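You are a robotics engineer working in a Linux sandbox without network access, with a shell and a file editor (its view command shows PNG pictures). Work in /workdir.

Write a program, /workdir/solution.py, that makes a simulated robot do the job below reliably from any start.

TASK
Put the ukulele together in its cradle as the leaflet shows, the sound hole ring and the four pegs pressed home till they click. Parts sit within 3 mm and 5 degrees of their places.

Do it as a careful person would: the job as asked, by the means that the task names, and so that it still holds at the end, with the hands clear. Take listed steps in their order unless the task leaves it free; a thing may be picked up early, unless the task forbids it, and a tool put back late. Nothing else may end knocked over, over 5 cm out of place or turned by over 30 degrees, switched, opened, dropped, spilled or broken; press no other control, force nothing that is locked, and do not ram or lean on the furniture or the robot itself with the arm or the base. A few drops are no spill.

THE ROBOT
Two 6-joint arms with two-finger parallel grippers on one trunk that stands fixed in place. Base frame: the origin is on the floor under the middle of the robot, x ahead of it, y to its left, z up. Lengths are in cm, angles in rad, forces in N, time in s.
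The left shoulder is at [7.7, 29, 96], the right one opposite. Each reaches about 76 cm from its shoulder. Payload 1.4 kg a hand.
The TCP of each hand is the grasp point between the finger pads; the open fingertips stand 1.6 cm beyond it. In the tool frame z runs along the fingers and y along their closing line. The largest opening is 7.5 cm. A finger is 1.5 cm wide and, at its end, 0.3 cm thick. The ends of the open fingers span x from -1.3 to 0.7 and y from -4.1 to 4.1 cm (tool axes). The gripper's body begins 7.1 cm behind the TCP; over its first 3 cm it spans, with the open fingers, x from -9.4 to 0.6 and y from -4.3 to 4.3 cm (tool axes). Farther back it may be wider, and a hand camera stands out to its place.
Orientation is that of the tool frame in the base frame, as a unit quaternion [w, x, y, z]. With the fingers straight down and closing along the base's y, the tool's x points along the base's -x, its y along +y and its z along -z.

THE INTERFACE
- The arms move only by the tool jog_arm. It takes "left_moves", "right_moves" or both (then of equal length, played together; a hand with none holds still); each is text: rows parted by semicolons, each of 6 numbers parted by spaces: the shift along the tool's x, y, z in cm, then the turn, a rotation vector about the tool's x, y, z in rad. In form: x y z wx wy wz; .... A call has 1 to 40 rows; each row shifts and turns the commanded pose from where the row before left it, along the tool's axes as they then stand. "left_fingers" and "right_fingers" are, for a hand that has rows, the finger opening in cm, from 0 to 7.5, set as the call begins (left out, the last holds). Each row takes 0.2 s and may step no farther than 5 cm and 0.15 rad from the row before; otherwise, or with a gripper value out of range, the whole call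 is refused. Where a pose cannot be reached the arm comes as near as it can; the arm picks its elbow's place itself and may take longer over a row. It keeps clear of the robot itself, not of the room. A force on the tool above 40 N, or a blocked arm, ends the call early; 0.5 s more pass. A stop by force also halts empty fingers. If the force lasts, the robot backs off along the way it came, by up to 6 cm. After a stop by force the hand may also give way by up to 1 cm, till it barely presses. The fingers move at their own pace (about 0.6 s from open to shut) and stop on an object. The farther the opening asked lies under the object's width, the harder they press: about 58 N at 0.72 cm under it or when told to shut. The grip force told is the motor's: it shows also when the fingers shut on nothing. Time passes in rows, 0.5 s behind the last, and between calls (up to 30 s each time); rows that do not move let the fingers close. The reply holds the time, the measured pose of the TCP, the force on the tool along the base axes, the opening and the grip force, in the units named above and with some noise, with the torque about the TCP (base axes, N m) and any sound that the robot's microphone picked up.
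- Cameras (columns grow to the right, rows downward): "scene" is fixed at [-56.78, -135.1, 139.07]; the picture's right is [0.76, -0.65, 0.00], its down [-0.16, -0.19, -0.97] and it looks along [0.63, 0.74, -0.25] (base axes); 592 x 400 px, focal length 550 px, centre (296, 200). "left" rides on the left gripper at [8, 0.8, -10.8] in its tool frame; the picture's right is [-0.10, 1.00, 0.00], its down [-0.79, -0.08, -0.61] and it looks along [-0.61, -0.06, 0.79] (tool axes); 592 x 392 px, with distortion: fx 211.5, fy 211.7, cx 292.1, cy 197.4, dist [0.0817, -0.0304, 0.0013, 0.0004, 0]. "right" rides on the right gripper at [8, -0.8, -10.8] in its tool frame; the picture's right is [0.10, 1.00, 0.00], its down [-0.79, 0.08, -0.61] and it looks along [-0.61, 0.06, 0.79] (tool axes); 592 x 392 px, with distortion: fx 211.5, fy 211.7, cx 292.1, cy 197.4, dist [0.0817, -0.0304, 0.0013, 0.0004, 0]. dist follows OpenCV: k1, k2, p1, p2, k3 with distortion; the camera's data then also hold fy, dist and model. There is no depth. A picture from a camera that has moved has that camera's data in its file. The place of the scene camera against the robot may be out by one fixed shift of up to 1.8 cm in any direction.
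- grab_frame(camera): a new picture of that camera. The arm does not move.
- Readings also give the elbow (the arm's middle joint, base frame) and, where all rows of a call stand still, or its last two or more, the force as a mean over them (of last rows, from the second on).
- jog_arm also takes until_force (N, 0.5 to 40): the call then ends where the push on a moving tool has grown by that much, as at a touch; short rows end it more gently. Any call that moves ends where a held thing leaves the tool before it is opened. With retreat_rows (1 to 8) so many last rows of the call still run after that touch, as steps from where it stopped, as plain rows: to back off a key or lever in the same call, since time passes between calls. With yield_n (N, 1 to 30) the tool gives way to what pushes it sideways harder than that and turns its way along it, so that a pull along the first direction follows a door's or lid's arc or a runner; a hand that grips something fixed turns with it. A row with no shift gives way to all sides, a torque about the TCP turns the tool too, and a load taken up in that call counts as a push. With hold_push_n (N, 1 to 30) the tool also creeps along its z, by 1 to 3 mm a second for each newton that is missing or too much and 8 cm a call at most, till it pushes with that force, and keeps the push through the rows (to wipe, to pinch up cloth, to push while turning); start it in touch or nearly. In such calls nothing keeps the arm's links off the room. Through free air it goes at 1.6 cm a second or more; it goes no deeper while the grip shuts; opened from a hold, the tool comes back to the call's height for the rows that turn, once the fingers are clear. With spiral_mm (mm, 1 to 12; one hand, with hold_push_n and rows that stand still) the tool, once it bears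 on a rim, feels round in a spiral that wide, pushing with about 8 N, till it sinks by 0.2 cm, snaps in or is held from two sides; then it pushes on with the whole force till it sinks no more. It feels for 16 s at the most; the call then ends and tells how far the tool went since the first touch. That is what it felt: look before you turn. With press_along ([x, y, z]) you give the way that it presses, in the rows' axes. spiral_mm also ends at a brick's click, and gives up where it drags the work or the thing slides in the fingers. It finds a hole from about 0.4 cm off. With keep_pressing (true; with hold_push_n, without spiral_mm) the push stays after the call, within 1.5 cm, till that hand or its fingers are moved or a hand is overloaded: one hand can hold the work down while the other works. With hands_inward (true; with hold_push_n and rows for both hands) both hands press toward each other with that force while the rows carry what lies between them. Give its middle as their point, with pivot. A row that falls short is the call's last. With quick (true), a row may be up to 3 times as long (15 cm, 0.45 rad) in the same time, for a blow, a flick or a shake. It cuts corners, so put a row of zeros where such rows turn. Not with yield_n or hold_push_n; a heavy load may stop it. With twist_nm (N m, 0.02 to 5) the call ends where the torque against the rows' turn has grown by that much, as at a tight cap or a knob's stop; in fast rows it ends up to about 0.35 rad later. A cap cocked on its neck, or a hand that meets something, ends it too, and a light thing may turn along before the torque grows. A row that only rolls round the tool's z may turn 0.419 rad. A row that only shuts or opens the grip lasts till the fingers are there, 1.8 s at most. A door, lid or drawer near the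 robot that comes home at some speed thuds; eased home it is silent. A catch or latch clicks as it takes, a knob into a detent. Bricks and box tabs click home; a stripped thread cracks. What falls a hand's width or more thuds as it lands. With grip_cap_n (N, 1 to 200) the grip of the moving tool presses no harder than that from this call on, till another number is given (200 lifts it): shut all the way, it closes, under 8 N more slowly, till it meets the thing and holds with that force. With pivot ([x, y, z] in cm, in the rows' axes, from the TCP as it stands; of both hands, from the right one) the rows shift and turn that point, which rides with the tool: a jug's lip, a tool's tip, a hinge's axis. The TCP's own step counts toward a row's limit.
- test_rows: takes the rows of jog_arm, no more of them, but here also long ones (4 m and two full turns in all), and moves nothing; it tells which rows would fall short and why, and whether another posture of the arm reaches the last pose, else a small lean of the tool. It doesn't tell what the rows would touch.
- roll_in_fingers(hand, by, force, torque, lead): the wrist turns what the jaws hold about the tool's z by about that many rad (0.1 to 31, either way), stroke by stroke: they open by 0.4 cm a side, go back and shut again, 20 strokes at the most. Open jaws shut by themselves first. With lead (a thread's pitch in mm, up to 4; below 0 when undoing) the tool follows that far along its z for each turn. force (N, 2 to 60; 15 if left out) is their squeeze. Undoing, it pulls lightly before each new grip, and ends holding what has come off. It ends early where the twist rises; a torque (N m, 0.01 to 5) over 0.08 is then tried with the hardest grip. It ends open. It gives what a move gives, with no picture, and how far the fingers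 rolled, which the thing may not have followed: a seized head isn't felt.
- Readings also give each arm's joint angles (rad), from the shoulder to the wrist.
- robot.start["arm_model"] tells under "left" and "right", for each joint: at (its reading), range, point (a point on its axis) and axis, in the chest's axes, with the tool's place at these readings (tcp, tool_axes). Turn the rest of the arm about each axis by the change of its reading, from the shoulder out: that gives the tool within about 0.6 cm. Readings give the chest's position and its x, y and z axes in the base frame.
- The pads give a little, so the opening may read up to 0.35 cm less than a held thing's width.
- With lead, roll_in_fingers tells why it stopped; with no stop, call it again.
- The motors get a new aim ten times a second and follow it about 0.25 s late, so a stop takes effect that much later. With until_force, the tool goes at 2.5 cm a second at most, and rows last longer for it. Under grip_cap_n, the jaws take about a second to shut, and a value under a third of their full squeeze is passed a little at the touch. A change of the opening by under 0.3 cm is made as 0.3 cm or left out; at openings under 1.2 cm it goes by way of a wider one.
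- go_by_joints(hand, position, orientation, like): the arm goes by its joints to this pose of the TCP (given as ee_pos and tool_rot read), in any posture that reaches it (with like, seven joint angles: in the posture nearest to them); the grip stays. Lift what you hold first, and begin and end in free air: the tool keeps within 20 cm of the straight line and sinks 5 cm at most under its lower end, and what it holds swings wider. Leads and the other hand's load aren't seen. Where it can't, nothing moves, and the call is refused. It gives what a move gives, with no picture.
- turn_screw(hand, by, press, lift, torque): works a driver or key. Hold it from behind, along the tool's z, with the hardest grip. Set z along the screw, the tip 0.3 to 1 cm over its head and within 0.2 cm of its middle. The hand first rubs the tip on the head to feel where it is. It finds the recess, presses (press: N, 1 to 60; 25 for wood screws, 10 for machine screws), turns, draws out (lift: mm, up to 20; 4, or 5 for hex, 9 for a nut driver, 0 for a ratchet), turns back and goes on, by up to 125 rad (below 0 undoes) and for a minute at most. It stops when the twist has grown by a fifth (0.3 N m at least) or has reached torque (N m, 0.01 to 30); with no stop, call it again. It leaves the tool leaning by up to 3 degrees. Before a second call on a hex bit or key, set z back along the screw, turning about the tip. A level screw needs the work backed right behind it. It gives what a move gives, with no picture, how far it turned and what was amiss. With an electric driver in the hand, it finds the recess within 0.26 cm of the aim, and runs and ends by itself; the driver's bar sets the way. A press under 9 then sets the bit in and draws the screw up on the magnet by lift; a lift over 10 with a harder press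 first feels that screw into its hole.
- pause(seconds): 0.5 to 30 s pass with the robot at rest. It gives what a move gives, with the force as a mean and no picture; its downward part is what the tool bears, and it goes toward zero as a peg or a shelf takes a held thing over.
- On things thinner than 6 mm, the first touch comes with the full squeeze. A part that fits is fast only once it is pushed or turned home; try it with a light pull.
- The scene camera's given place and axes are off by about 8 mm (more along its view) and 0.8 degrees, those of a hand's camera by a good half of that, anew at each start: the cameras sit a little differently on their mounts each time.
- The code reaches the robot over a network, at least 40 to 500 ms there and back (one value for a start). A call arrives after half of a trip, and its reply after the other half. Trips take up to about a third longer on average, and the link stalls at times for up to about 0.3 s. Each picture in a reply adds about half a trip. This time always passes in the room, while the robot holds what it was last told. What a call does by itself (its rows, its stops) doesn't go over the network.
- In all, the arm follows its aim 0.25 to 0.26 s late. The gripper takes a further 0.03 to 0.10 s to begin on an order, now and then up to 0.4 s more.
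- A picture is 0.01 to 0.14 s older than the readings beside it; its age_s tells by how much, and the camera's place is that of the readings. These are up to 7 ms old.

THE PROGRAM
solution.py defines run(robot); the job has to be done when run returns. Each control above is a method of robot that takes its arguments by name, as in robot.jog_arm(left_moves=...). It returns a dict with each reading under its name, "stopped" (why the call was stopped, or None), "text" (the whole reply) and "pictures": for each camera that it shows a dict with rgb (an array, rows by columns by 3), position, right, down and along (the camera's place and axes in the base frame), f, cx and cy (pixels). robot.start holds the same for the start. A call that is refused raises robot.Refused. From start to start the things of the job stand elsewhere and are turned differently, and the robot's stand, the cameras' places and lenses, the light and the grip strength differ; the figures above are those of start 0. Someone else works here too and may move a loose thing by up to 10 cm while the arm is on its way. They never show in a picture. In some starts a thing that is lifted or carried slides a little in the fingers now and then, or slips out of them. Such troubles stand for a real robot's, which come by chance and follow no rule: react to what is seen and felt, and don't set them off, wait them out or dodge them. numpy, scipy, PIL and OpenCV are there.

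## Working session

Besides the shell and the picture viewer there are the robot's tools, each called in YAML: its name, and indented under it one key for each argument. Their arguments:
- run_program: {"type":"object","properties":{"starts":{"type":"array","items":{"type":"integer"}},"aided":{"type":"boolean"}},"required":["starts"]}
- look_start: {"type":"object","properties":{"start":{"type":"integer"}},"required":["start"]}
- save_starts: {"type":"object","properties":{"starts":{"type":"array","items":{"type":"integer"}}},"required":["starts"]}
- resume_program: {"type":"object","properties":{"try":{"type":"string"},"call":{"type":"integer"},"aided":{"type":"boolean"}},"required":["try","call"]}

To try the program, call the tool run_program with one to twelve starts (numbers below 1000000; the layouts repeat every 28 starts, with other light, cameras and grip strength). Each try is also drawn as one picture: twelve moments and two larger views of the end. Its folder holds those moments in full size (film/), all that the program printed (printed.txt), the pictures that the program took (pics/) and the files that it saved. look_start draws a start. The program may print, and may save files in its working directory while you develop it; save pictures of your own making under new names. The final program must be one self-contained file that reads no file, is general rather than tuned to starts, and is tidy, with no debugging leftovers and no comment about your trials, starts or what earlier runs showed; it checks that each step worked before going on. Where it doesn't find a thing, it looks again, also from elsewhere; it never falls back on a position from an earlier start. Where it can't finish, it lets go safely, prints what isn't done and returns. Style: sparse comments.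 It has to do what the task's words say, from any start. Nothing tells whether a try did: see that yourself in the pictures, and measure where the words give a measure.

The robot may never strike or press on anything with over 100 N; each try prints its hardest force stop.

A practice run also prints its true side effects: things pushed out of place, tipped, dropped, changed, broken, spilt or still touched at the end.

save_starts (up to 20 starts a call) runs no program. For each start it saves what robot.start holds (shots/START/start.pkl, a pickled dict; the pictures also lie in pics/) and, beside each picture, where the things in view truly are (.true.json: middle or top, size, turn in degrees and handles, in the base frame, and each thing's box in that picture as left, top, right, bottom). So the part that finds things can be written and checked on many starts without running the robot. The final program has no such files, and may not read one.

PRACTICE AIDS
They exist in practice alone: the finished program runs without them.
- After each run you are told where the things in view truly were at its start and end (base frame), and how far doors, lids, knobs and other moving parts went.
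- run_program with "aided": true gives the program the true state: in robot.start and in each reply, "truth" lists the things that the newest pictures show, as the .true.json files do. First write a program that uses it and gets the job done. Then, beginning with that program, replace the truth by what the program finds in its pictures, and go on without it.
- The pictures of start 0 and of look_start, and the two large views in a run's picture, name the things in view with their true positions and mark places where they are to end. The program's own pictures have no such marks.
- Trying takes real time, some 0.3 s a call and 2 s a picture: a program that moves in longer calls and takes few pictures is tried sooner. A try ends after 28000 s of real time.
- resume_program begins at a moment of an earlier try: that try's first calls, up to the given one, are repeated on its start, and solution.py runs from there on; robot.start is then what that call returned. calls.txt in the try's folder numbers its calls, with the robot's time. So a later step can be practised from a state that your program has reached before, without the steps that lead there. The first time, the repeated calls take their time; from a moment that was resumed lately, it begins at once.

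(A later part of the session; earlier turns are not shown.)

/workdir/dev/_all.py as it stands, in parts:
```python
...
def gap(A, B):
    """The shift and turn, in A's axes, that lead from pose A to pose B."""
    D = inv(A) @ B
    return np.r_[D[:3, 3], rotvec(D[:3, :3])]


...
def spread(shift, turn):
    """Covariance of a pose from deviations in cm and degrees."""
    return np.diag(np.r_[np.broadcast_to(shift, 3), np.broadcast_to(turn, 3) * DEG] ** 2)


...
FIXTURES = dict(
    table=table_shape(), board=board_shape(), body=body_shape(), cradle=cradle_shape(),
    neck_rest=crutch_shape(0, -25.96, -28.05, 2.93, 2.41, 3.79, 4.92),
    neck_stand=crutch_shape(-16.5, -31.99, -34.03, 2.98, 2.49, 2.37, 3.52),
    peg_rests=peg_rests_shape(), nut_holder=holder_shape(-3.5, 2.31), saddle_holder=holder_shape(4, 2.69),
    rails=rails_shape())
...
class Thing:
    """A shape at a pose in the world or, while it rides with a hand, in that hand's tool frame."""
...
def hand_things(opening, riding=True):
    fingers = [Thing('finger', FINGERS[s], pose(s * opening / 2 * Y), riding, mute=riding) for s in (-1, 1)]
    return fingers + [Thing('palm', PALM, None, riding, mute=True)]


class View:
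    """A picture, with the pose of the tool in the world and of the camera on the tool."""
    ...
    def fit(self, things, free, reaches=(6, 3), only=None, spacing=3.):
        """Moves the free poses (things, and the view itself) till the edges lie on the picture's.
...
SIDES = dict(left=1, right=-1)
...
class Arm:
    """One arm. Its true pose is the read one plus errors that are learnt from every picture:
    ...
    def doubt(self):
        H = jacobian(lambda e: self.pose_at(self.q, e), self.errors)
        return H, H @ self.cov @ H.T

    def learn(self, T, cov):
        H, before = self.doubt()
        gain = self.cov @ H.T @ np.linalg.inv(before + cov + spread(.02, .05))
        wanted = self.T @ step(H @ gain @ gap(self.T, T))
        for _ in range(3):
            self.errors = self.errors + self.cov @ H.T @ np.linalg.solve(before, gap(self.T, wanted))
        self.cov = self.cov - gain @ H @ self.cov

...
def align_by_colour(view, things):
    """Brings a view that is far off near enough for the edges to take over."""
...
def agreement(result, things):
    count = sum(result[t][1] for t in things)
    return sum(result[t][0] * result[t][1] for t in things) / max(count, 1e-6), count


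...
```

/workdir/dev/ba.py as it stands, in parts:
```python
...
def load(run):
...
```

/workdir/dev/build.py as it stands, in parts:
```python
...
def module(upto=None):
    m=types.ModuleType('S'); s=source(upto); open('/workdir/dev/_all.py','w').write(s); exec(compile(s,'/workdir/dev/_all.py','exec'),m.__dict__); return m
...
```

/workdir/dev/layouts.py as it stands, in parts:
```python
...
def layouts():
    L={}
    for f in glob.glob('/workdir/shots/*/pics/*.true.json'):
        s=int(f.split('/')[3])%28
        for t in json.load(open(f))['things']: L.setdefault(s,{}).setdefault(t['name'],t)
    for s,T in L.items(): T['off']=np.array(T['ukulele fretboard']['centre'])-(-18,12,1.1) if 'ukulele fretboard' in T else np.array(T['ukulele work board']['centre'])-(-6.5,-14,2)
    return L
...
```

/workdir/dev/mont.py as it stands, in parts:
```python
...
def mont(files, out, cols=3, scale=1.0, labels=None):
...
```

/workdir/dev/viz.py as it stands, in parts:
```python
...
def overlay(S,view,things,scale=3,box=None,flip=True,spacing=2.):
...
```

```bash
cd /workdir; cat dev/src/c_vision.py dev/src/d_arm.py
```

```text
# ---------------------------------------------------------------- seeing

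class Thing:
    """A shape at a pose in the world or, while it rides with a hand, in that hand's tool frame."""

    def __init__(self, name, shape, T=None, riding=False, mute=False):
        self.name, self.shape, self.riding, self.mute = name, shape, riding, mute
        self.T = np.eye(4) if T is None else T
        self.cov = None


def hand_things(opening, riding=True):
    fingers = [Thing('finger', FINGERS[s], pose(s * opening / 2 * Y), riding, mute=riding) for s in (-1, 1)]
    return fingers + [Thing('palm', PALM, None, riding, mute=True)]


class View:
    """A picture, with the pose of the tool in the world and of the camera on the tool."""

    def __init__(self, picture, T, mount):
        self.rgb = picture['rgb'].astype(np.float32)
        self.f = np.array([picture['f'], picture.get('fy', picture['f'])])
        self.centre = np.array([picture['cx'], picture['cy']])
        self.dist = picture.get('dist', np.zeros(5))
        self.T, self.mount, self.cov = T, mount, None

    def frame(self, thing):
        """From the thing's axes to the camera's."""
        return inv(self.mount if thing.riding else self.T @ self.mount) @ thing.T

    def pixels(self, u):
        k1, k2, p1, p2, k3 = self.dist
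        x, y = u[..., 0], u[..., 1]
        r = np.minimum(x * x + y * y, 3.2)
        bent = np.stack([x * k + 2 * p1 * x * y + p2 * (r + 2 * x * x), y * k + p1 * (r + 2 * y * y) + 2 * p2 * x * y], -1)
        return bent * self.f + self.centre

    def within(self, u, margin=3):
        p = self.pixels(u)
        return ((p > margin) & (p < np.array(self.rgb.shape[1::-1]) - 1 - margin)).all(-1)

    def colours(self, u):
        return cv2.remap(self.rgb, self.pixels(u).astype(np.float32), None, cv2.INTER_CUBIC, borderMode=cv2.BORDER_REPLICATE)

    def cast(self, things, u):
        """Depth, thing number, material and expected colour along rays of the camera."""
        rays = np.c_[u, np.ones(len(u))]
        depth, owner = np.full(len(u), np.inf), np.full(len(u), -1)
        material, upward = np.full(len(u), ROOM), np.ones(len(u))
        up = (self.T @ self.mount)[2, :3]
        for k, thing in enumerate(things):
            F = self.frame(thing)
            d, face = thing.shape.cast(inv(F)[:3, 3], rays @ F[:3, :3])
            hit = d < depth
            depth[hit], owner[hit], material[hit] = d[hit], k, thing.shape.materials[face[hit]]
            upward[hit] = thing.shape.normals[face[hit]] @ F[:3, :3].T @ up
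        return depth, owner, material, COLOURS[material] * (.56 + .44 * np.maximum(upward, -.3))[:, None]

    def outline(self, things, spacing=3., only=None, fine=True):
        """Points on the edges that should show, with the step in colour expected across each."""
        found = []
        for k, thing in enumerate(things):
            if thing.mute or (only is not None and thing not in only):
                continue
            F, edges = self.frame(thing), thing.shape.edges
            facing = (edges[:, 2:] * (inv(F)[:3, 3] - edges[:, :1])).sum(2) > 0
            index = np.flatnonzero(np.where(thing.shape.sharp, facing.any(1), facing[:, 0] != facing[:, 1])[:None if fine else thing.shape.bold])
            a, b = apply(F, edges[index, 0]), apply(F, edges[index, 1])
            pieces = np.ceil(norm(b - a) / 2).astype(int)
            e = np.repeat(np.arange(len(a)), pieces)
            start = (np.arange(len(e)) - np.repeat(np.cumsum(pieces) - pieces, pieces)) / pieces[e]
            p = a[e] + start[:, None] * (b - a)[e]
            q = p + (b - a)[e] / pieces[e, None]
            length = norm(p[:, :2] / np.maximum(p[:, 2:], 1) - q[:, :2] / np.maximum(q[:, 2:], 1)) * self.f[0]
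            length *= (np.minimum(p[:, 2], q[:, 2]) > 2) & (norm(p[:, :2] + q[:, :2]) < 1.9 * (p[:, 2] + q[:, 2]))
            total = np.r_[0, np.cumsum(length)]
            at = np.arange(spacing / 2, total[-1], spacing * (2 if norm(thing.shape.high - thing.shape.low) > 60 else 1))
            i = np.searchsorted(total, at) - 1
            share = start[i] + (at - total[i]) / length[i] / pieces[e[i]]
            e = e[i]
            found.append(np.c_[np.full(len(e), k), index[e], share, a[e] + share[:, None] * (b - a)[e], (b - a)[e]])
        found = np.concatenate(found) if found else np.zeros((0, 9))
        found = found[self.within(found[:, 3:5] / found[:, 5:6])]
        owner, point, along = found[:, 0].astype(int), found[:, 3:6], found[:, 6:]
        u = point[:, :2] / point[:, 2:]
        across = unit((along[:, :2] - u * along[:, 2:])[:, ::-1] * (1, -1))
        offset = across * .15 / self.f[0]
        depth, hit, material, colour = (v.reshape(2, len(u), *v.shape[1:]) for v in self.cast(things, np.r_[u - offset, u + offset]))
        change, ahead = colour[1] - colour[0], point[:, 2] - depth
        keep = (ahead.max(0) < .02 * point[:, 2]) & ((hit == owner) & (ahead > -.04 * point[:, 2])).any(0) & (norm(change) > 24)
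        trust = np.where(material[0] == material[1], .4, 1.) * np.where((material == ROOM).any(0), .4, 1.)
        return dict(owner=owner[keep], edge=found[keep, 1].astype(int), share=found[keep, 2], point=point[keep], u=u[keep],
                    across=across[keep], change=change[keep], trust=trust[keep])

    def profiles(self, line, reach):
        """How well the picture shows the expected step, at half pixels across each edge point."""
        s = np.arange(-reach - 1, reach + 1.25, .5)
        u = line['u'][:, None] + s[:, None] * line['across'][:, None] / self.f[0]
        side = line['across'][:, None, ::-1] * (1, -1) * .8 / self.f[0]
        colour = (self.colours(u - side) + self.colours(u) + self.colours(u + side)) / 3
        slope = (colour[:, 4:] - colour[:, :-4]) / 2
        size = norm(line['change'])[:, None]
        alike = np.maximum((slope * line['change'][:, None]).sum(2) / size, 0)
        return s[2:-2], alike / size * 6 * (alike / (norm(slope) + 1e-6)) ** 2 * self.within(u[:, 2:-2], 1)

    def matches(self, line, reach):
        """Offsets and strengths of the likeliest places of each edge point."""
        s, response = self.profiles(line, reach)
        before, here, after = response[:, :-2], response[:, 1:-1], response[:, 2:]
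        peak = (here > before) & (here >= after) & (here > .15)
        place = s[1:-1] + .25 * (before - after) / np.minimum(before - 2 * here + after, -1e-6)
        best = np.argsort(-here * peak, 1)[:, :4]
        strength = np.minimum(np.take_along_axis(here * peak, best, 1), 1.2) ** 1.5
        return np.where(strength > 0, np.take_along_axis(place, best, 1), 0), strength

    def slopes(self, things, line, point, free):
        """Pixels across each edge point for a unit of each free pose's shift and turn."""
        u = point[:, :2] / point[:, 2:]
        g = np.c_[line['across'], -(line['across'] * u).sum(1)] * self.f[0] / point[:, 2:]
        riding = np.array([t.riding for t in things])[line['owner']]
        blocks = []
        for body in free:
            F = inv(self.mount) if body is self else self.frame(body)
            local = g @ F[:3, :3]
            acts = -1. * ~riding if body is self else line['owner'] == things.index(body)
            blocks.append(np.c_[local, np.cross(apply(inv(F), point), local)] * acts[:, None])
        return np.concatenate(blocks, 1)

    def fit(self, things, free, reaches=(6, 3), only=None, spacing=3.):
        """Moves the free poses (things, and the view itself) till the edges lie on the picture's.

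        Returns for each thing the share of its edge points that the picture bears out, and their number.
        """
        prior = [body.T for body in free]
        firmness = np.zeros((6 * len(free), 6 * len(free)))
        for k, body in enumerate(free):
            firmness[6 * k:6 * k + 6, 6 * k:6 * k + 6] = np.linalg.inv(body.cov)
        for reach in reaches:
            line = self.outline(things, spacing * (1.6 if reach > 8 else 1), only, reach < 4)
            if len(line['u']) < 6:
                return {thing: (0., 0) for thing in things}
            place, strength = self.matches(line, reach)
            J = self.slopes(things, line, line['point'], free)
            off = np.concatenate([gap(T, body.T) for T, body in zip(prior, free)])
            d = np.zeros(len(off))
            for width in np.r_[np.geomspace(reach / 2, max(reach / 8, .7), 6), max(reach / 8, .7)]:
                rest = place - (J @ d)[:, None]
                w = strength * np.exp(-.5 * (rest / width) ** 2)
                w *= line['trust'][:, None] / (w.sum(1, keepdims=True) + .25) / (1 + width ** 2 / 2)
                H = (J.T * w.sum(1)) @ J + firmness
                d = np.linalg.solve(H, J.T @ (w * place).sum(1) - firmness @ off)
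            for k, body in enumerate(free):
                body.T = body.T @ step(d[6 * k:6 * k + 6])
        cov = np.linalg.inv(H)
        for k, body in enumerate(free):
            body.cov = cov[6 * k:6 * k + 6, 6 * k:6 * k + 6]
        met = ((abs(place - (J @ d)[:, None]) < 1.2) & (strength > .12)).any(1) * line['trust']
        count = np.bincount(line['owner'], line['trust'], len(things))
        share = np.bincount(line['owner'], met, len(things)) / np.maximum(count, 1e-6)
        return dict(zip(things, zip(share, count)))
# ---------------------------------------------------------------- arms

LINKS, ELBOW_SET, TOOL = np.array([26.39, 25.22, 7.38]), .2407, np.array([4.4, 0, 16.63])
LIMITS = np.array([(-2.583, 3.019), (-1.535, 2.059), (ELBOW_SET, 3.054), (-1.535, 1.535), (.035, 3.106), (-2.059, 2.059)])
STIFFNESS = np.array([8000, 8000, 8000, 1000, 1000, 1000])  # N cm per rad
FRICTION = np.array([4, 11, 4, 4, 5, 5]) / 1000  # rad by which a joint trails its command
PLAY = np.array([1.2, 1.5, 2, 4.5, 4.5, 3]) / 1000
SIDES = dict(left=1, right=-1)


class Trouble(Exception):
    """A step went wrong; the job looks anew and tries again."""


def shoulder(side):
    return np.array([6, 30 * side, 95.98])


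def forward(side, q):
    swivel, pitch = rot(-side * q[0] * Z), np.cumsum(q[1:4]) - (0, ELBOW_SET, 0)
    wrist = shoulder(side) + swivel @ (2 + LINKS @ np.sin(pitch), 0, LINKS @ np.cos(pitch))
    R = swivel @ rot(pitch[2] * Y) @ rot(-side * (q[4] - np.pi / 2) * X) @ rot(-side * q[5] * Z)
    return pose(wrist + R @ TOOL, R)


def backward(side, T):
    """Joint angles for one or many tool poses; the elbow is straight where a pose is too far."""
    R = T[..., :3, :3]
    x, y, z = np.moveaxis(T[..., :3, 3] - R @ TOOL - shoulder(side), -1, 0)
    swivel = np.arctan2(y, x)
    c, s = np.cos(swivel)[..., None], np.sin(swivel)[..., None]
    out, across = c * R[..., 0, :] + s * R[..., 1, :], c * R[..., 1, :] - s * R[..., 0, :]
    pitch = (np.arctan2(out[..., 2], R[..., 2, 2]) + np.pi / 2) % (2 * np.pi) - np.pi / 2
    r, z = np.hypot(x, y) - 2 - LINKS[2] * np.sin(pitch), z - LINKS[2] * np.cos(pitch)
    a, b = LINKS[:2]
    bend = np.arccos(np.clip((r * r + z * z - a * a - b * b) / (2 * a * b), -1, 1))
    lift = np.arctan2(r, z) - np.arctan2(b * np.sin(bend), a + b * np.cos(bend))
    return np.stack([-side * swivel, lift, bend + ELBOW_SET, pitch - lift - bend - ELBOW_SET,
                     np.pi / 2 + side * np.arcsin(np.clip(across[..., 2], -1, 1)),
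                     -side * np.arctan2(across[..., 0], across[..., 1])], -1)


def leeway(q):
    """How far, in rad, the nearest joint is from its limit; the elbow has to stay a little bent."""
    return np.minimum(q - LIMITS[:, 0] - (0, 0, .2, 0, 0, 0), LIMITS[:, 1] - q).min(-1)


def jacobian(function, x):
    T = function(x)
    return np.array([gap(T, function(x + 1e-5 * e)) for e in np.eye(len(x))]).T / 1e-5


def leaning(heading, lean):
    """The tool's turn with the camera behind the fingers, which lean forward from straight down."""
    return rot(heading * Z) @ rot(-lean * Y) @ np.diag([-1., 1, -1])


def eased(count):
    return (1 - np.cos(np.arange(1, count + 1) * np.pi / count)) / 2


class Arm:
    """One arm. Its true pose is the read one plus errors that are learnt from every picture:
    the base's place, joint offsets, the joints' momentary play and the tool's seat."""

    def __init__(self, robot, name):
        self.robot, self.name, self.side = robot, name, SIDES[name]
        self.errors = np.r_[-59, -13, -74.9, np.zeros(18)]
        self.cov = np.diag(np.r_[10, 10, .6, .02, .02, .02, .07, .05, .05, PLAY, [.1] * 3, [.008] * 3] ** 2)
        self.read(robot.start)
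        self.command, self.asked, self.held = self.q.copy(), self.opening, None
        picture = robot.start['pictures'][name]
        axes = Rotation.from_matrix(np.array([picture['right'], picture['down'], picture['along']]).T)
        self.mount = inv(forward(self.side, self.q)) @ pose(picture['position'], axes.as_matrix())

    def read(self, reply):
        self.reply, self.opening = reply, reply[self.name + '_opening']
        self.q = np.delete(reply[self.name + '_joint angles'], 2)
        self.finer = np.array(reply[self.name + '_ee_pos']) - forward(self.side, self.q)[:3, 3]

    def pose_at(self, q, errors=None):
        e = self.errors if errors is None else errors
        return shifted(forward(self.side, q + e[3:9] + e[9:15]) @ step(e[15:]), e[:3] + self.finer)

    @property
    def T(self):
        return self.pose_at(self.q)

    def joints(self, T):
        T = T @ inv(step(self.errors[15:]))
        T[..., :3, 3] -= self.errors[:3] + self.finer
        q = backward(self.side, T)
        return np.where(q[..., 2:3] > ELBOW_SET, q - self.errors[3:9] - self.errors[9:15], q)

    def doubt(self):
        H = jacobian(lambda e: self.pose_at(self.q, e), self.errors)
        return H, H @ self.cov @ H.T

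    def learn(self, T, cov):
        H, before = self.doubt()
        gain = self.cov @ H.T @ np.linalg.inv(before + cov + spread(.02, .05))
        wanted = self.T @ step(H @ gain @ gap(self.T, T))
        for _ in range(3):
            self.errors = self.errors + self.cov @ H.T @ np.linalg.solve(before, gap(self.T, wanted))
        self.cov = self.cov - gain @ H @ self.cov

    def send(self, commands, opening=None, rest=1):
        """Plays commanded joint angles, a row each."""
        poses = [forward(self.side, c) for c in [self.command, *commands]]
        rows = [gap(A, B) for A, B in zip(poses, poses[1:])] + [np.zeros(6)] * rest
        fingers = {} if opening is None else {self.name + '_fingers': float(np.clip(opening, 0, 7.5))}
        self.asked = self.asked if opening is None else opening
        for k in range(0, len(rows), 40):
            before, text = self.q, ';'.join(' '.join('%.5f' % n for n in row) for row in rows[k:k + 40])
            self.read(self.robot.jog_arm(**{self.name + '_moves': text}, **fingers))
            keep = np.r_[np.ones(9), np.full(6, np.exp(-norm(self.q - before) / .4)), np.ones(6)]
            self.errors = self.errors * keep
            self.cov = self.cov * np.outer(keep, keep) + np.diag(np.r_[np.zeros(9), PLAY ** 2, np.zeros(6)] * (1 - keep ** 2))
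            if self.reply['stopped'] or 'as far as the arm can' in self.reply['text']:
                self.command = self.q.copy()
                raise Trouble('the %s arm was stopped: %s' % (self.name, self.reply['stopped'] or 'out of reach'))
        if len(commands):
            self.command = commands[-1]

    def drive(self, path, opening=None, rest=1):
        """Follows joint angles through free air, leading each joint by its friction."""
        start, lead, commands = self.q, self.command - self.q, []
        for before, q in zip([start, *path], path):
            lead = np.clip(lead + 3 * (q - before), -FRICTION, FRICTION)
            commands.append(q + lead)
        self.send(self.divided(commands), opening, rest)
        lag = self.command - self.q
        moved = (abs(self.q - start) > .002) & (abs(lead) > .9 * FRICTION)
        self.command = self.command - .5 * (lag - np.where(moved, lead, np.clip(lag, -FRICTION, FRICTION)))

    def divided(self, commands):
        rows = []
        for a, b in zip([self.command, *commands], commands):
            d = gap(forward(self.side, a), forward(self.side, b))
            rows += list(np.linspace(a, b, 2 + int(max(norm(d[:3]) / 4, norm(d[3:]) / .13)))[1:])
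        return rows

    def swing(self, q, opening=None):
        d = gap(self.T, self.pose_at(q))
        count = 2 + int(max(norm(d[:3]) / 2.5, norm(d[3:]) / .085, abs(q - self.q).max() / .085))
        self.drive(self.q + eased(count)[:, None] * (q - self.q), opening, rest=2)

    def line(self, T, pace=1., opening=None):
        start = self.T
        d = gap(start, T)
        count = 1 + int(max(norm(d[:3]) / pace, norm(d[3:]) / (.05 * pace)))
        path = self.joints(np.array([start @ step(share * d) for share in eased(count)]))
        if leeway(path[-1]) < -.1:
            raise Trouble('a pose is out of reach of the %s arm' % self.name)
        self.drive(path, opening)

    def miss(self, T, points, way):
        """How far points of the tool are from where pose T wants them; less counts along the way."""
        off = apply(self.T, points) - apply(T, points)
        return max(norm(off - .7 * np.outer(off @ way, way)).max(), 5 * norm(gap(T, self.T)[3:]))

    def settle(self, T, points, way, tolerance, tries=8):
        for k in range(tries):
            if self.miss(T, points, way) < tolerance * (1 + k / tries):
                return
            self.line(T)

    def grip(self, opening):
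        self.send([], opening, rest=2)
```

```bash
cd /workdir; cat dev/src/e_scene.py dev/run_survey.py dev/build.py dev/common.py dev/viz.py dev/layouts.py dev/mont.py
```

```text
# ---------------------------------------------------------------- the scene

def tones(rgb):
    r, g, b = np.moveaxis(np.maximum(rgb, 0) + 6, -1, 0)
    return np.stack([np.log(r + g + b), (r - b) / (r + b), (r - g) / (r + g)], -1)


def unlikeness(view):
    """For each material, how little each pixel looks like it."""
    rgb = cv2.GaussianBlur(view.rgb, (0, 0), .6)
    blue = rgb[(tones(rgb)[..., 1] < -.08) & (rgb.sum(2) > 120)]
    gain = COLOURS[FELT] / np.median(blue, 0) if len(blue) > 3000 else 1
    seen, known = tones(rgb * gain).astype(np.float32), tones(.9 * COLOURS).astype(np.float32)
    width = np.float32([.3, .06, .035]) + np.float32([0, .25, .25]) * abs(known)
    width[FELT, 0], width[WOOD, 0], width[BONE, 0] = .5, .45, .2
    return np.array([np.minimum((((seen - k) / w) ** 2).sum(2), 9) for k, w in zip(known, width)])


def rays_of(view, stride):
    height, width = view.rgb.shape[:2]
    pixels = np.stack(np.meshgrid(np.arange(0, width, stride), np.arange(0, height, stride)), -1).astype(float)
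    camera = np.array([[view.f[0], 0, view.centre[0]], [0, view.f[1], view.centre[1]], [0, 0, 1]])
    return cv2.undistortPoints(pixels.reshape(-1, 1, 2), camera, np.array(view.dist, float)).reshape(pixels.shape)


def sampled(view, image, points):
    """The image's values where points in the camera's axes show; zero outside."""
    u = points[..., :2] / np.maximum(points[..., 2:], .1)
    return cv2.remap(image.astype(np.float32), view.pixels(u).astype(np.float32), None, cv2.INTER_LINEAR)


def align_by_colour(view, things):
    """Brings a view that is far off near enough for the edges to take over."""
    cost, u = unlikeness(view), rays_of(view, 12).reshape(-1, 2)
    free = np.isinf(view.cast([t for t in things if t.riding], rays_of(view, 4).reshape(-1, 2))[0])
    free = cv2.resize(free.reshape(-1, (view.rgb.shape[1] + 3) // 4).astype(np.float32), view.rgb.shape[1::-1])
    evidence = {m: np.clip(cost[[n for n in (FELT, WOOD, TABLE) if n != m]].min(0) - cost[m], -3, 1.5) * free for m in (FELT, WOOD)}
    evidence[TABLE] = np.minimum(-evidence[FELT], .3)
    random, cov = np.random.default_rng(0), view.cov
    for blur in (10, 8, 6, 5, 4, 3, 2, 2):
        depth, _, material, _ = view.cast([t for t in things if not t.riding], u)
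        guesses = random.multivariate_normal(np.zeros(6), cov, 800)
        turns, score = rot(guesses[:, 3:]), np.zeros(len(guesses))
        for m, image in evidence.items():
            chosen = (material == m) & (depth < 90)
            if chosen.any():
                points = apply(view.mount, np.c_[u, np.ones(len(u))][chosen] * depth[chosen, None])
                points = apply(inv(view.mount), (points - guesses[:, None, :3]) @ turns)
                score += sampled(view, cv2.GaussianBlur(image, (0, 0), blur), points).sum(1)
        best = guesses[np.argsort(-score)[:40]]
        view.T, cov = view.T @ step(best.mean(0)), np.cov(best.T) + .12 * cov


def agreement(result, things):
    count = sum(result[t][1] for t in things)
    return sum(result[t][0] * result[t][1] for t in things) / max(count, 1e-6), count


def template(shape, turn):
    """Points and materials of a lying part's upper faces, and points round it."""
    corners = shape.edges[:, 0] @ turn.T
    low, high = corners.min(0), corners.max(0)
    grid = np.stack(np.meshgrid(*[np.arange(low[k] - 1.05, high[k] + 1.1, .1) for k in (0, 1)]), -1)
    rays = np.c_[grid.reshape(-1, 2), np.full(grid[..., 0].size, -300.)]
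    depth, face = shape.cast(300 * turn[2], rays @ turn)
    inside = np.isfinite(depth)
    away = cv2.distanceTransform((~inside).reshape(grid.shape[:2]).astype(np.uint8), cv2.DIST_L2, 3).ravel()
    random = np.random.default_rng(0)
    top, around = (random.choice(np.flatnonzero(m), n) for m, n in ((inside, 110), ((away > 6) & (away < 9), 50)))
    materials = shape.materials[face[top]]
    return (np.c_[rays[top, :2], 300 * (1 - depth[top]) - low[2]], materials,
            np.c_[rays[around, :2], np.full(50, (high[2] - low[2]) / 2)], np.bincount(materials).argmax(), -low[2])


def candidates(view, evidence, shape, turn, floor, count):
    """The likeliest poses of a part that lies at some height, turned any way about the vertical."""
    cell, pad = .2, 160
    top, materials, around, main, rise = template(shape, turn)
    plan = np.stack(np.meshgrid(np.arange(-34, 18, cell), np.arange(-64, 42, cell), indexing='ij'), -1)
    to_camera, maps = inv(view.T @ view.mount), {}
    keys = [(m, z, 1) for m, z in zip(materials, np.round(2 * top[:, 2]) / 2)] + [(main, z, -1) for z in around[:, 2]]
    for m, z, sign in set(keys):
        seen = sampled(view, evidence[m], apply(to_camera, np.dstack([plan, np.full(plan.shape[:2], floor + z)])))
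        maps[m, z, sign] = np.pad(seen / len(top) if sign > 0 else -.7 * np.maximum(seen, 0) / len(around), pad)
    yaws = np.arange(0, 360, 4 if norm(shape.high - shape.low) > 15 else 12) * DEG
    score = np.zeros((len(yaws), *plan[::2, ::2].shape[:2]), np.float32)
    for total, yaw in zip(score, yaws):
        for key, (i, j) in zip(keys, np.round(np.r_[top, around] @ rot(yaw * Z)[:2].T / cell).astype(int) + pad):
            total += maps[key][i:i + plan.shape[0]:2, j:j + plan.shape[1]:2]
    for _ in range(count):
        k, i, j = np.unravel_index(score.argmax(), score.shape)
        if score[k, i, j] < .5:
            return
        yield pose((*plan[2 * i, 2 * j], floor + rise), rot(yaws[k] * Z) @ turn), score[k, i, j]
        score[np.cos(yaws - yaws[k]) > 0, max(i - 4, 0):i + 5, max(j - 4, 0):j + 5] = 0
import pickle
def run(robot):
    out=[]; arms=[Arm(robot,n) for n in SIDES]
    fix=[Thing(n,s,mute=n in('table','rails')) for n,s in FIXTURES.items()]
    for arm in arms:
        s=arm.side; name=arm.name
        def shot(tag):
            pic=robot.grab_frame(camera=name)['pictures'][name]; out.append((tag,name,arm.q,arm.finer,arm.mount,pic)); return pic
        arm.swing(backward(s,pose((20,52*s,97),leaning(60*s*DEG,-15*DEG))),7.5); pic=shot('floor')
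        v=View(pic,arm.mount,np.eye(4)); v.cov=spread(.35,.25); v.fit(hand_things(arm.opening,False),[v],(16,10,6,3,2)); arm.mount=v.T
        arm.swing(backward(s,pose((40,24*s+3,96),leaning(0,16*DEG)))); pic=shot('wide')
        def loc(pic,rough):
            v=View(pic,arm.T,arm.mount); v.cov=arm.doubt()[1]+spread(.1,.2); th=fix+hand_things(arm.opening)
            if rough: align_by_colour(v,th); v.cov=spread(1.5,3)
            r=v.fit(th,[v],(16,10,6,3)); print(name,np.round(agreement(r,fix),2),np.round(gap(arm.T,v.T),2)); arm.learn(v.T,v.cov)
        loc(pic,True)
        for tgt,z,lean in ((((-13,14),15,5),((3,20),13,25),((-13,-4),15,5)) if s>0 else (((-14,-16),17,5),((-9,-38),17,10))):
            for lean in range(lean,60,5):
                p=np.r_[tgt,z]; d=p-shoulder(s)-arm.errors[:3]; h=np.arctan2(d[1],d[0]); R=leaning(h,lean*DEG)
                ray=R@rot(-18*DEG*Y)@Z; cam=np.r_[tgt,0]-ray*(z+10); q=arm.joints(pose(cam-R@arm.mount[:3,3],R))
                if leeway(q)>.1 and arm.pose_at(q)[2,3]>10: break
            else: continue
            arm.swing(q); loc(shot('near'),False)
        print(np.round(arm.errors[:3],1),np.round(arm.errors[3:9]/DEG,1))
        arm.swing(backward(s,pose((22,42*s,98),leaning(30*s*DEG,0))))
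    pickle.dump(out,open('survey.pkl','wb'))
import re,glob,sys,types
def source(upto=None,strip=True):
    fs=[f for f in sorted(glob.glob('/workdir/dev/src/*.py')) if upto is None or f.split('/')[-1][0]<=upto]
    s='\n\n'.join(open(f).read() for f in fs)
    return re.sub(r'\bv\((-?[\d.]+)\)',r'\1',s) if strip else s
def module(upto=None):
    m=types.ModuleType('S'); s=source(upto); open('/workdir/dev/_all.py','w').write(s); exec(compile(s,'/workdir/dev/_all.py','exec'),m.__dict__); return m
if __name__=='__main__':
    s=source()
    if len(sys.argv)>1: s+='\n\n'+'\n'.join(open(f).read() for f in sys.argv[1:])
    open('/workdir/solution.py','w').write(s); compile(s,'s','exec')
import sys; sys.path.insert(0,'/workdir/dev')
import build,pickle,numpy as np,time,glob,os,re,json,cv2
from viz import *; from mont import *
from scipy.spatial.transform import Rotation as Rot
np.set_printoptions(precision=2,suppress=True,linewidth=170)
def quatR(q): return Rot.from_quat([q[1],q[2],q[3],q[0]]).as_matrix()
def nominal(S,side):
    s=1 if side=='left' else -1
    R=np.array([[-.0977*s,.9952,0],[-.7869,-.0773*s,-.6122],[-.6092,-.0596*s,.7908]]).T; u,_,vt=np.linalg.svd(R)
    return S.pose([8,.78*s,-10.8],u@vt)
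INTR=dict(f=211.5,fy=211.7,cx=292.1,cy=197.4,dist=np.array([0.0817,-0.0304,0.0013,0.0004,0]))
TN={'ukulele neck':'neck','ukulele fretboard':'fretboard','ebony string nut':'nut','ukulele bridge':'bridge','sound hole ring':'ring','bridge saddle':'saddle','friction peg':'peg'}
def from_truth(S,name,c,yaw,off,tilt=0):
    sh=S.SHAPES[name]; R=S.rot([0,0,np.radians(yaw+90)])@S.rot([np.radians(tilt),0,0])
    return S.pose(np.array(c)-off-R@((sh.low+sh.high)/2),R)
import numpy as np, cv2
def overlay(S,view,things,scale=3,box=None,flip=True,spacing=2.):
    line=view.outline(things,spacing); im=cv2.resize(view.rgb.astype(np.uint8),None,fx=scale,fy=scale,interpolation=cv2.INTER_CUBIC)[:,:,::-1].copy()
    if len(line['u']):
        place,st=view.matches(line,3); ok=((abs(place)<1.2)&(st>.12)).any(1)
        for p,o in zip((view.pixels(line['u'])+.5)*scale-.5,ok): cv2.circle(im,(int(p[0]*16),int(p[1]*16)),14,(0,255,0) if o else (255,0,255),-1,cv2.LINE_AA,4)
    if flip: im=im[::-1,::-1]
    if box: im=im[int(box[1]*scale):int(box[3]*scale),int(box[0]*scale):int(box[2]*scale)]
    return im.copy()
import glob,json,numpy as np
def layouts():
    L={}
    for f in glob.glob('/workdir/shots/*/pics/*.true.json'):
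        s=int(f.split('/')[3])%28
        for t in json.load(open(f))['things']: L.setdefault(s,{}).setdefault(t['name'],t)
    for s,T in L.items(): T['off']=np.array(T['ukulele fretboard']['centre'])-(-18,12,1.1) if 'ukulele fretboard' in T else np.array(T['ukulele work board']['centre'])-(-6.5,-14,2)
    return L
if __name__=='__main__':
    for s,T in sorted(layouts().items()):
        o=T['off']; print('%2d (%3d,%3d)'%(s,round(o[0]-58),round(o[1]-13)),*['%s %s'%(n.split()[-1][:2],'(%5.1f,%5.1f,%4.1f) %4d %2d|'%(*(T[n]['centre']-o),T[n]['yaw'],T[n]['tilt']) if n in T else ' '*26+'|') for n in('ukulele neck','ukulele bridge','sound hole ring','bridge saddle')], T.get('ukulele kit leaflet',{}).get('yaw',''))
import sys, cv2, numpy as np
def mont(files, out, cols=3, scale=1.0, labels=None):
    ims=[cv2.imread(f) if isinstance(f,str) else f for f in files]
    ims=[cv2.resize(i,None,fx=scale,fy=scale,interpolation=cv2.INTER_CUBIC if scale>1 else cv2.INTER_AREA) for i in ims]
    h=max(i.shape[0] for i in ims); w=max(i.shape[1] for i in ims)
    rows=(len(ims)+cols-1)//cols
    M=np.zeros((rows*h,cols*w,3),np.uint8)
    for k,i in enumerate(ims):
        r,c=divmod(k,cols); M[r*h:r*h+i.shape[0],c*w:c*w+i.shape[1]]=i
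        l=labels[k] if labels else str(k)
        cv2.putText(M,l,(c*w+4,r*h+16),cv2.FONT_HERSHEY_SIMPLEX,0.5,(0,255,255),1)
    cv2.imwrite(out,M)
if __name__=='__main__':
    mont(sys.argv[4:],sys.argv[1],int(sys.argv[2]),float(sys.argv[3]),[f.split('/')[-1][:-4] for f in sys.argv[4:]])
def crop(f,x0,y0,x1,y1,s): return cv2.resize(cv2.imread(f)[y0:y1,x0:x1],None,fx=s,fy=s,interpolation=cv2.INTER_CUBIC)
```

```bash
cd /workdir; python dev/layouts.py; ls start0/pics runs/014_start13 runs/014_start13/pics; cat dev/t1.py
```

```text
 0 (  5,  0) ne (-22.9,-34.1, 0.8)  -84  3| br (-18.4, -2.8, 0.5)  -71  0| ri (-10.5, 18.2, 0.5)  -17  0| sa                           | 
 1 (  0,  0) ne (-16.5,-32.2, 2.3)  -90  0| br (-20.9,-11.7, 0.5)  152  0| ri ( -2.0, 26.3, 0.5)  -36 25| sa (  4.0, 16.3, 0.5)   18  0| 
 2 (  0,  0) ne (-16.5,-32.2, 2.3)  -90  0| br ( -7.4,-21.7, 0.5)  -41  0| ri ( -9.9, 26.8, 0.3) -110 20| sa                           | 
 3 (  0, -5) ne (-16.5,-32.2, 2.3)  -90  0| br (-10.0,-32.5, 0.5) -168  0| ri ( -3.4, 27.3, 0.2) -153 16| sa                           | 
 4 (  0,  5) ne (-16.5,-32.2, 2.3)  -90  0| br (-17.6, -9.7, 0.5)  -95  0| ri ( -0.2, 25.5, 0.5)  -87  0| sa ( 12.4, 23.8,-0.4)  -60  0| 
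 5 (  0, 10) ne (-16.5,-32.2, 2.3)  -90  0| br (-15.8, -9.4, 0.5) -176  0| ri (  0.0, 25.6, 0.5)   84  0| sa (  9.0, 17.4, 0.5)   57  0| 
 6 (  0, -5) ne (-16.5,-32.2, 2.3)  -90  0| br ( -6.2,-27.5, 0.5)  150  0| ri (-14.7, -3.4, 0.5)   98  0| sa                           | 
 7 (  5,  5) ne (-16.5,-32.2, 2.3)  -90  0| br ( -3.5,-18.4, 0.5)   11  0| ri ( -3.6, 25.9, 0.5) -155  0| sa                           | 
 8 (  0,  5) ne (-16.5,-32.2, 2.3)  -90  0| br (-23.2, -1.3, 0.3)  -93 13| ri ( -6.5, 26.7, 0.3)   55 21| sa                           | 
 9 (  0, 10) ne (-16.5,-32.2, 2.3)  -90  0| br (-22.9, -8.1, 0.4)  125 14| ri (-11.0, 20.5, 0.5)  -90  0| sa (  0.6, 24.5, 0.5)  146  0| 
10 (  5,  0) ne (-16.5,-32.2, 2.3)  -90  0| br (-19.1, -7.7, 0.5)   67  0| ri (-10.2, 23.9, 0.5)    7  0| sa (  4.0, 20.5, 1.3)  -90  0| 
11 (  5,  5) ne (-21.1,-16.1, 0.8)   76  3| br ( -6.1,-29.9, 0.5)  -45  0| ri (-11.0, 20.5, 0.5)  -90  0| sa ( -1.1, 17.8, 0.5)   61  0| 
12 (  0,-10) ne (-16.5,-32.2, 2.3)  -90  0| br ( -5.4,-20.1, 0.5)  -99  0| ri (-11.0, 20.5, 0.5)  -90  0| sa (  5.0, 23.3, 0.5)  -54  0| 
13 (-10, 10) ne ( -7.4,-30.2, 1.3)  -27  5| br (-21.3, -4.5, 0.5)   11  0| ri (-10.3, 18.2, 0.5)   74  0| sa (  1.8, 18.2, 0.5)   61  0| -83.0
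14 ( 10,  5) ne (-16.5,-32.2, 2.3)  -90  0| br (-24.0, -5.5,-0.4)  177  0| ri (-11.0, 20.5, 0.5)  -90  0| sa (  5.1, 24.5, 0.5)   59  0| 
15 (  0,  0) ne (-20.1,-50.9, 0.9) -109  7| br ( -3.9,-30.2, 0.5) -108  0| ri ( -8.1, 25.8, 0.5)  173  0| sa (  7.7, 23.2, 0.5)  -65  0| 
16 (  0,-10) ne ( -5.1,-22.8, 1.3) -152  5| br (-12.5, 11.2, 0.5)   16  0| ri ( -2.2, 25.7, 0.5)  178  0| sa (  9.4, 23.5, 0.5)   93  0| 
17 (  0, 10) ne (-21.2,-26.6, 1.3)   87  5| br (-12.6,-15.8, 0.5) -101  0| ri (-11.0, 20.5, 0.5)  -90  0| sa                           | 
18 (  5, -5) ne (-16.5,-32.2, 2.3)  -90  0| br (-23.4,  4.2, 0.1) -178 27| ri (-11.0, 26.5, 0.4) -165 23| sa                           | 
19 ( -5,  5) ne ( -5.4,-22.9, 1.3) -168  5| br (-14.1, -9.1, 0.5)  175  0| ri ( -4.9, 25.8, 0.5)  162  0| sa ( 13.6,  7.7,-0.4)  -15  0| 
20 (  0,  0) ne (-16.5,-32.2, 2.3)  -90  0| br ( -5.9,-23.6, 0.5)  -17  0| ri (-11.0, 25.8, 0.5)   18  0| sa                           | 
21 (  0,  5) ne (-16.5,-32.2, 2.3)  -90  0| br ( -9.3,-18.6, 0.5)   37  0| ri ( -2.6, 26.5, 0.4)  -60 22| sa (  2.5, 18.3, 0.5)  -70  0| 
22 ( 10,  0) ne (-23.0,-30.0, 0.8)  -84  3| br (-11.7, -0.4, 0.5) -166  0| ri ( -8.6, 27.0, 0.2)   52 18| sa (  8.8, 21.3, 0.5)   21  0| 
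23 (  0,-10) ne (-16.7,-42.2, 1.4)  -90  7| br (-14.8, -1.8, 0.5)  -89  0| ri (-11.0, 20.5, 0.5)  -90  0| sa                           | 
24 (  0,  0) ne (-16.5,-32.2, 2.3)  -90  0| br ( -6.0,-26.0, 0.5)   39  0| ri (-11.0, 20.5, 0.5)  -90  0| sa ( -1.3, 22.4, 0.5)  -85  0| 
25 (  0,  0) ne (-16.5,-32.2, 2.3)  -90  0| br (-22.0,-12.5, 0.5) -166  0| ri (  0.8, 26.2, 0.5)  -22 27| sa (  7.0, 23.3, 0.5) -136  0| 
26 (  0,  0) ne (-16.5,-32.2, 2.3)  -90  0| br ( -9.0,-25.6, 0.5)  165  0| ri (  0.2, 26.3, 0.5)  -48 25| sa ( 11.1, 14.2,-0.4)    1  0| 
27 (  0,  0) ne (-16.5,-32.2, 2.3)  -90  0| br ( -6.0,-21.2, 0.5)  159  0| ri (-10.3, 27.2, 0.2)  129 17| sa                           | 
runs/014_start13:
calls.txt
film
film.png
pics
printed.txt
solution.py
survey.pkl

runs/014_start13/pics:
000_left.json
000_left.png
000_right.json
000_right.png
000_scene.json
000_scene.png
002_left.json
002_left.png
005_left.json
005_left.png
007_right.json
007_right.png
010_right.json
010_right.png

start0/pics:
000_left.json
000_left.png
000_right.json
000_right.png
000_scene.json
000_scene.png
import sys; sys.path.insert(0,'/workdir/dev')
from xlib import *
import glob,os
for f in sorted(glob.glob('runs/00[56]*/a*.pkl'))+['shots/0/start.pkl','shots/1/start.pkl','shots/12/start.pkl']:
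    d=pickle.load(open(f,'rb')); l=d.get('last',d)
    for side in('left','right'):
        q=np.delete(l[side+'_joint angles'],2); p,R=fk(side,q); pm,Rm=np.array(l[side+'_ee_pos']),quatR(l[side+'_tool_rot'])
        print(side,p-pm,np.degrees(logR(R@Rm.T)),np.abs(ik(side,pm,Rm)[0]-q).max().round(3))
res=[]
for d in glob.glob('shots/*'):
    s=pickle.load(open(d+'/start.pkl','rb')); o=[int(os.path.basename(d))]
    for c in('left','right'):
        g=cv2.cvtColor(s['pictures'][c]['rgb'],cv2.COLOR_RGB2GRAY).astype(np.float32)
        g1=np.hypot(cv2.Sobel(g,-1,1,0),cv2.Sobel(g,-1,0,1)); b=cv2.GaussianBlur(g,(0,0),2); g2=np.hypot(cv2.Sobel(b,-1,1,0),cv2.Sobel(b,-1,0,1))
        o+= [round(float(np.percentile(g1,99.5)/np.percentile(g2,99.5)),2), round(float(np.median(np.abs(g-cv2.GaussianBlur(g,(0,0),1)))),2),int(g.mean())]
    res.append(o)
for o in sorted(res): print(o[0],o[0]%28,o[1:],end=' | ')
```

View /workdir/start0/pics/000_scene.png

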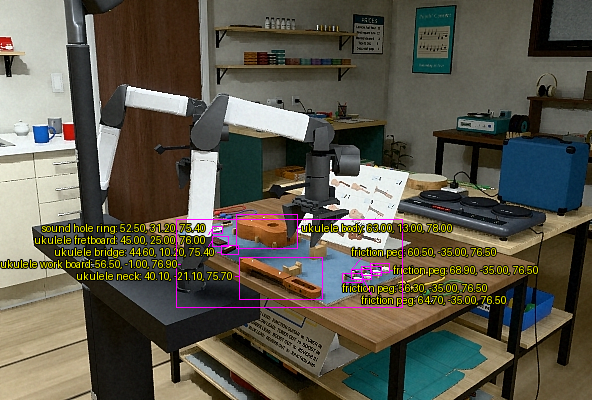

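```bash
cd /workdir; cat > dev/t2.py <<'EOF'
from common import *
S=build.module('e')
from layouts import layouts
L=layouts()
class R: pass
ims=[]
for st in (13,22,16):
    d=pickle.load(open(f'/workdir/runs/014_start{st}/survey.pkl','rb'))
    print(st,L[st]['off'],[ (e[0]) for e in d])
    fix=[S.Thing(n,s,mute=n in('table','rails')) for n,s in S.FIXTURES.items()]
    prev=None
    for idx in (2,5):
        name,q,finer,mount,pic=d[idx]
        a=S.Arm.__new__(S.Arm); a.name=name; a.side=S.SIDES[name]; a.q=q; a.finer=finer; a.mount=mount; a.opening=7.5
        a.errors=np.r_[-59,-13,-74.9,np.zeros(18)]; a.cov=np.diag(np.r_[10,10,.6,.02,.02,.02,.07,.05,.05,S.PLAY,[.1]*3,[.008]*3]**2)
        if prev is not None: a.errors[:2]=prev[:2]; a.cov[0,0]=a.cov[1,1]=1.5**2
        v=S.View(pic,a.T,a.mount); v.cov=a.doubt()[1]+S.spread(.1,.2); th=fix+S.hand_things(7.5)
        t=time.time(); S.align_by_colour(v,th); T1=v.T; v.cov=S.spread(1.5,3)
        r=v.fit(th,[v],(16,10,6,3)); print(name,np.round(S.agreement(r,fix),2),S.gap(T1,v.T),time.time()-t); a.learn(v.T,v.cov); prev=a.errors
        print('  ',a.errors[:3],a.errors[3:9]/S.DEG)
        ims.append(overlay(S,v,th,scale=1.5,spacing=3))
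mont(ims,'/workdir/dev/m.png',2)
EOF
cd dev; python t2.py
```

```text
13 [48.  23.  74.9] ['left', 'left', 'left', 'right', 'right', 'right']
left [  0.83 514.  ] [-1.02  0.65  1.46  0.03  0.01  0.01] 0.9336521625518799
   [-49.5  -22.1  -74.75] [ 0.19 -0.4  -0.41 -1.99 -1.44 -0.33]
right [  0.63 439.  ] [-2.56 -1.04  2.02 -0.05  0.05 -0.05] 0.7743422985076904
   [-48.78 -22.59 -74.69] [-0.08 -0.34 -0.42 -0.81  1.19 -1.3 ]
22 [68.  13.  74.9] ['left', 'left', 'left', 'right', 'right', 'right']
left [  0.75 471.4 ] [-0.76  0.67  1.57  0.02 -0.01  0.01] 0.8040955066680908
   [-67.65 -12.33 -74.62] [ 0.52 -0.5  -0.37  1.01 -0.24 -3.36]
right [  0.69 512.4 ] [-3.47 -0.69  0.26 -0.01  0.05 -0.06] 0.8261373043060303
   [-67.5  -12.6  -74.77] [-0.49 -0.05 -0.02  2.32  1.16  2.05]
16 [58.   3.  74.9] ['left', 'left', 'left', 'right', 'right', 'right']
left [  0.71 435.2 ] [-1.3   0.49  0.44  0.02  0.05  0.01] 0.8724658489227295
   [-57.35  -2.04 -74.85] [ 0.04  0.03  0.04  1.53 -1.56 -0.35]
right [  0.77 652.8 ] [-0.99 -0.28  0.34 -0.01  0.03 -0.01] 0.9034907817840576
   [-57.89  -2.88 -74.98] [-0.41  0.02  0.18  0.53 -0.16  1.11]
```

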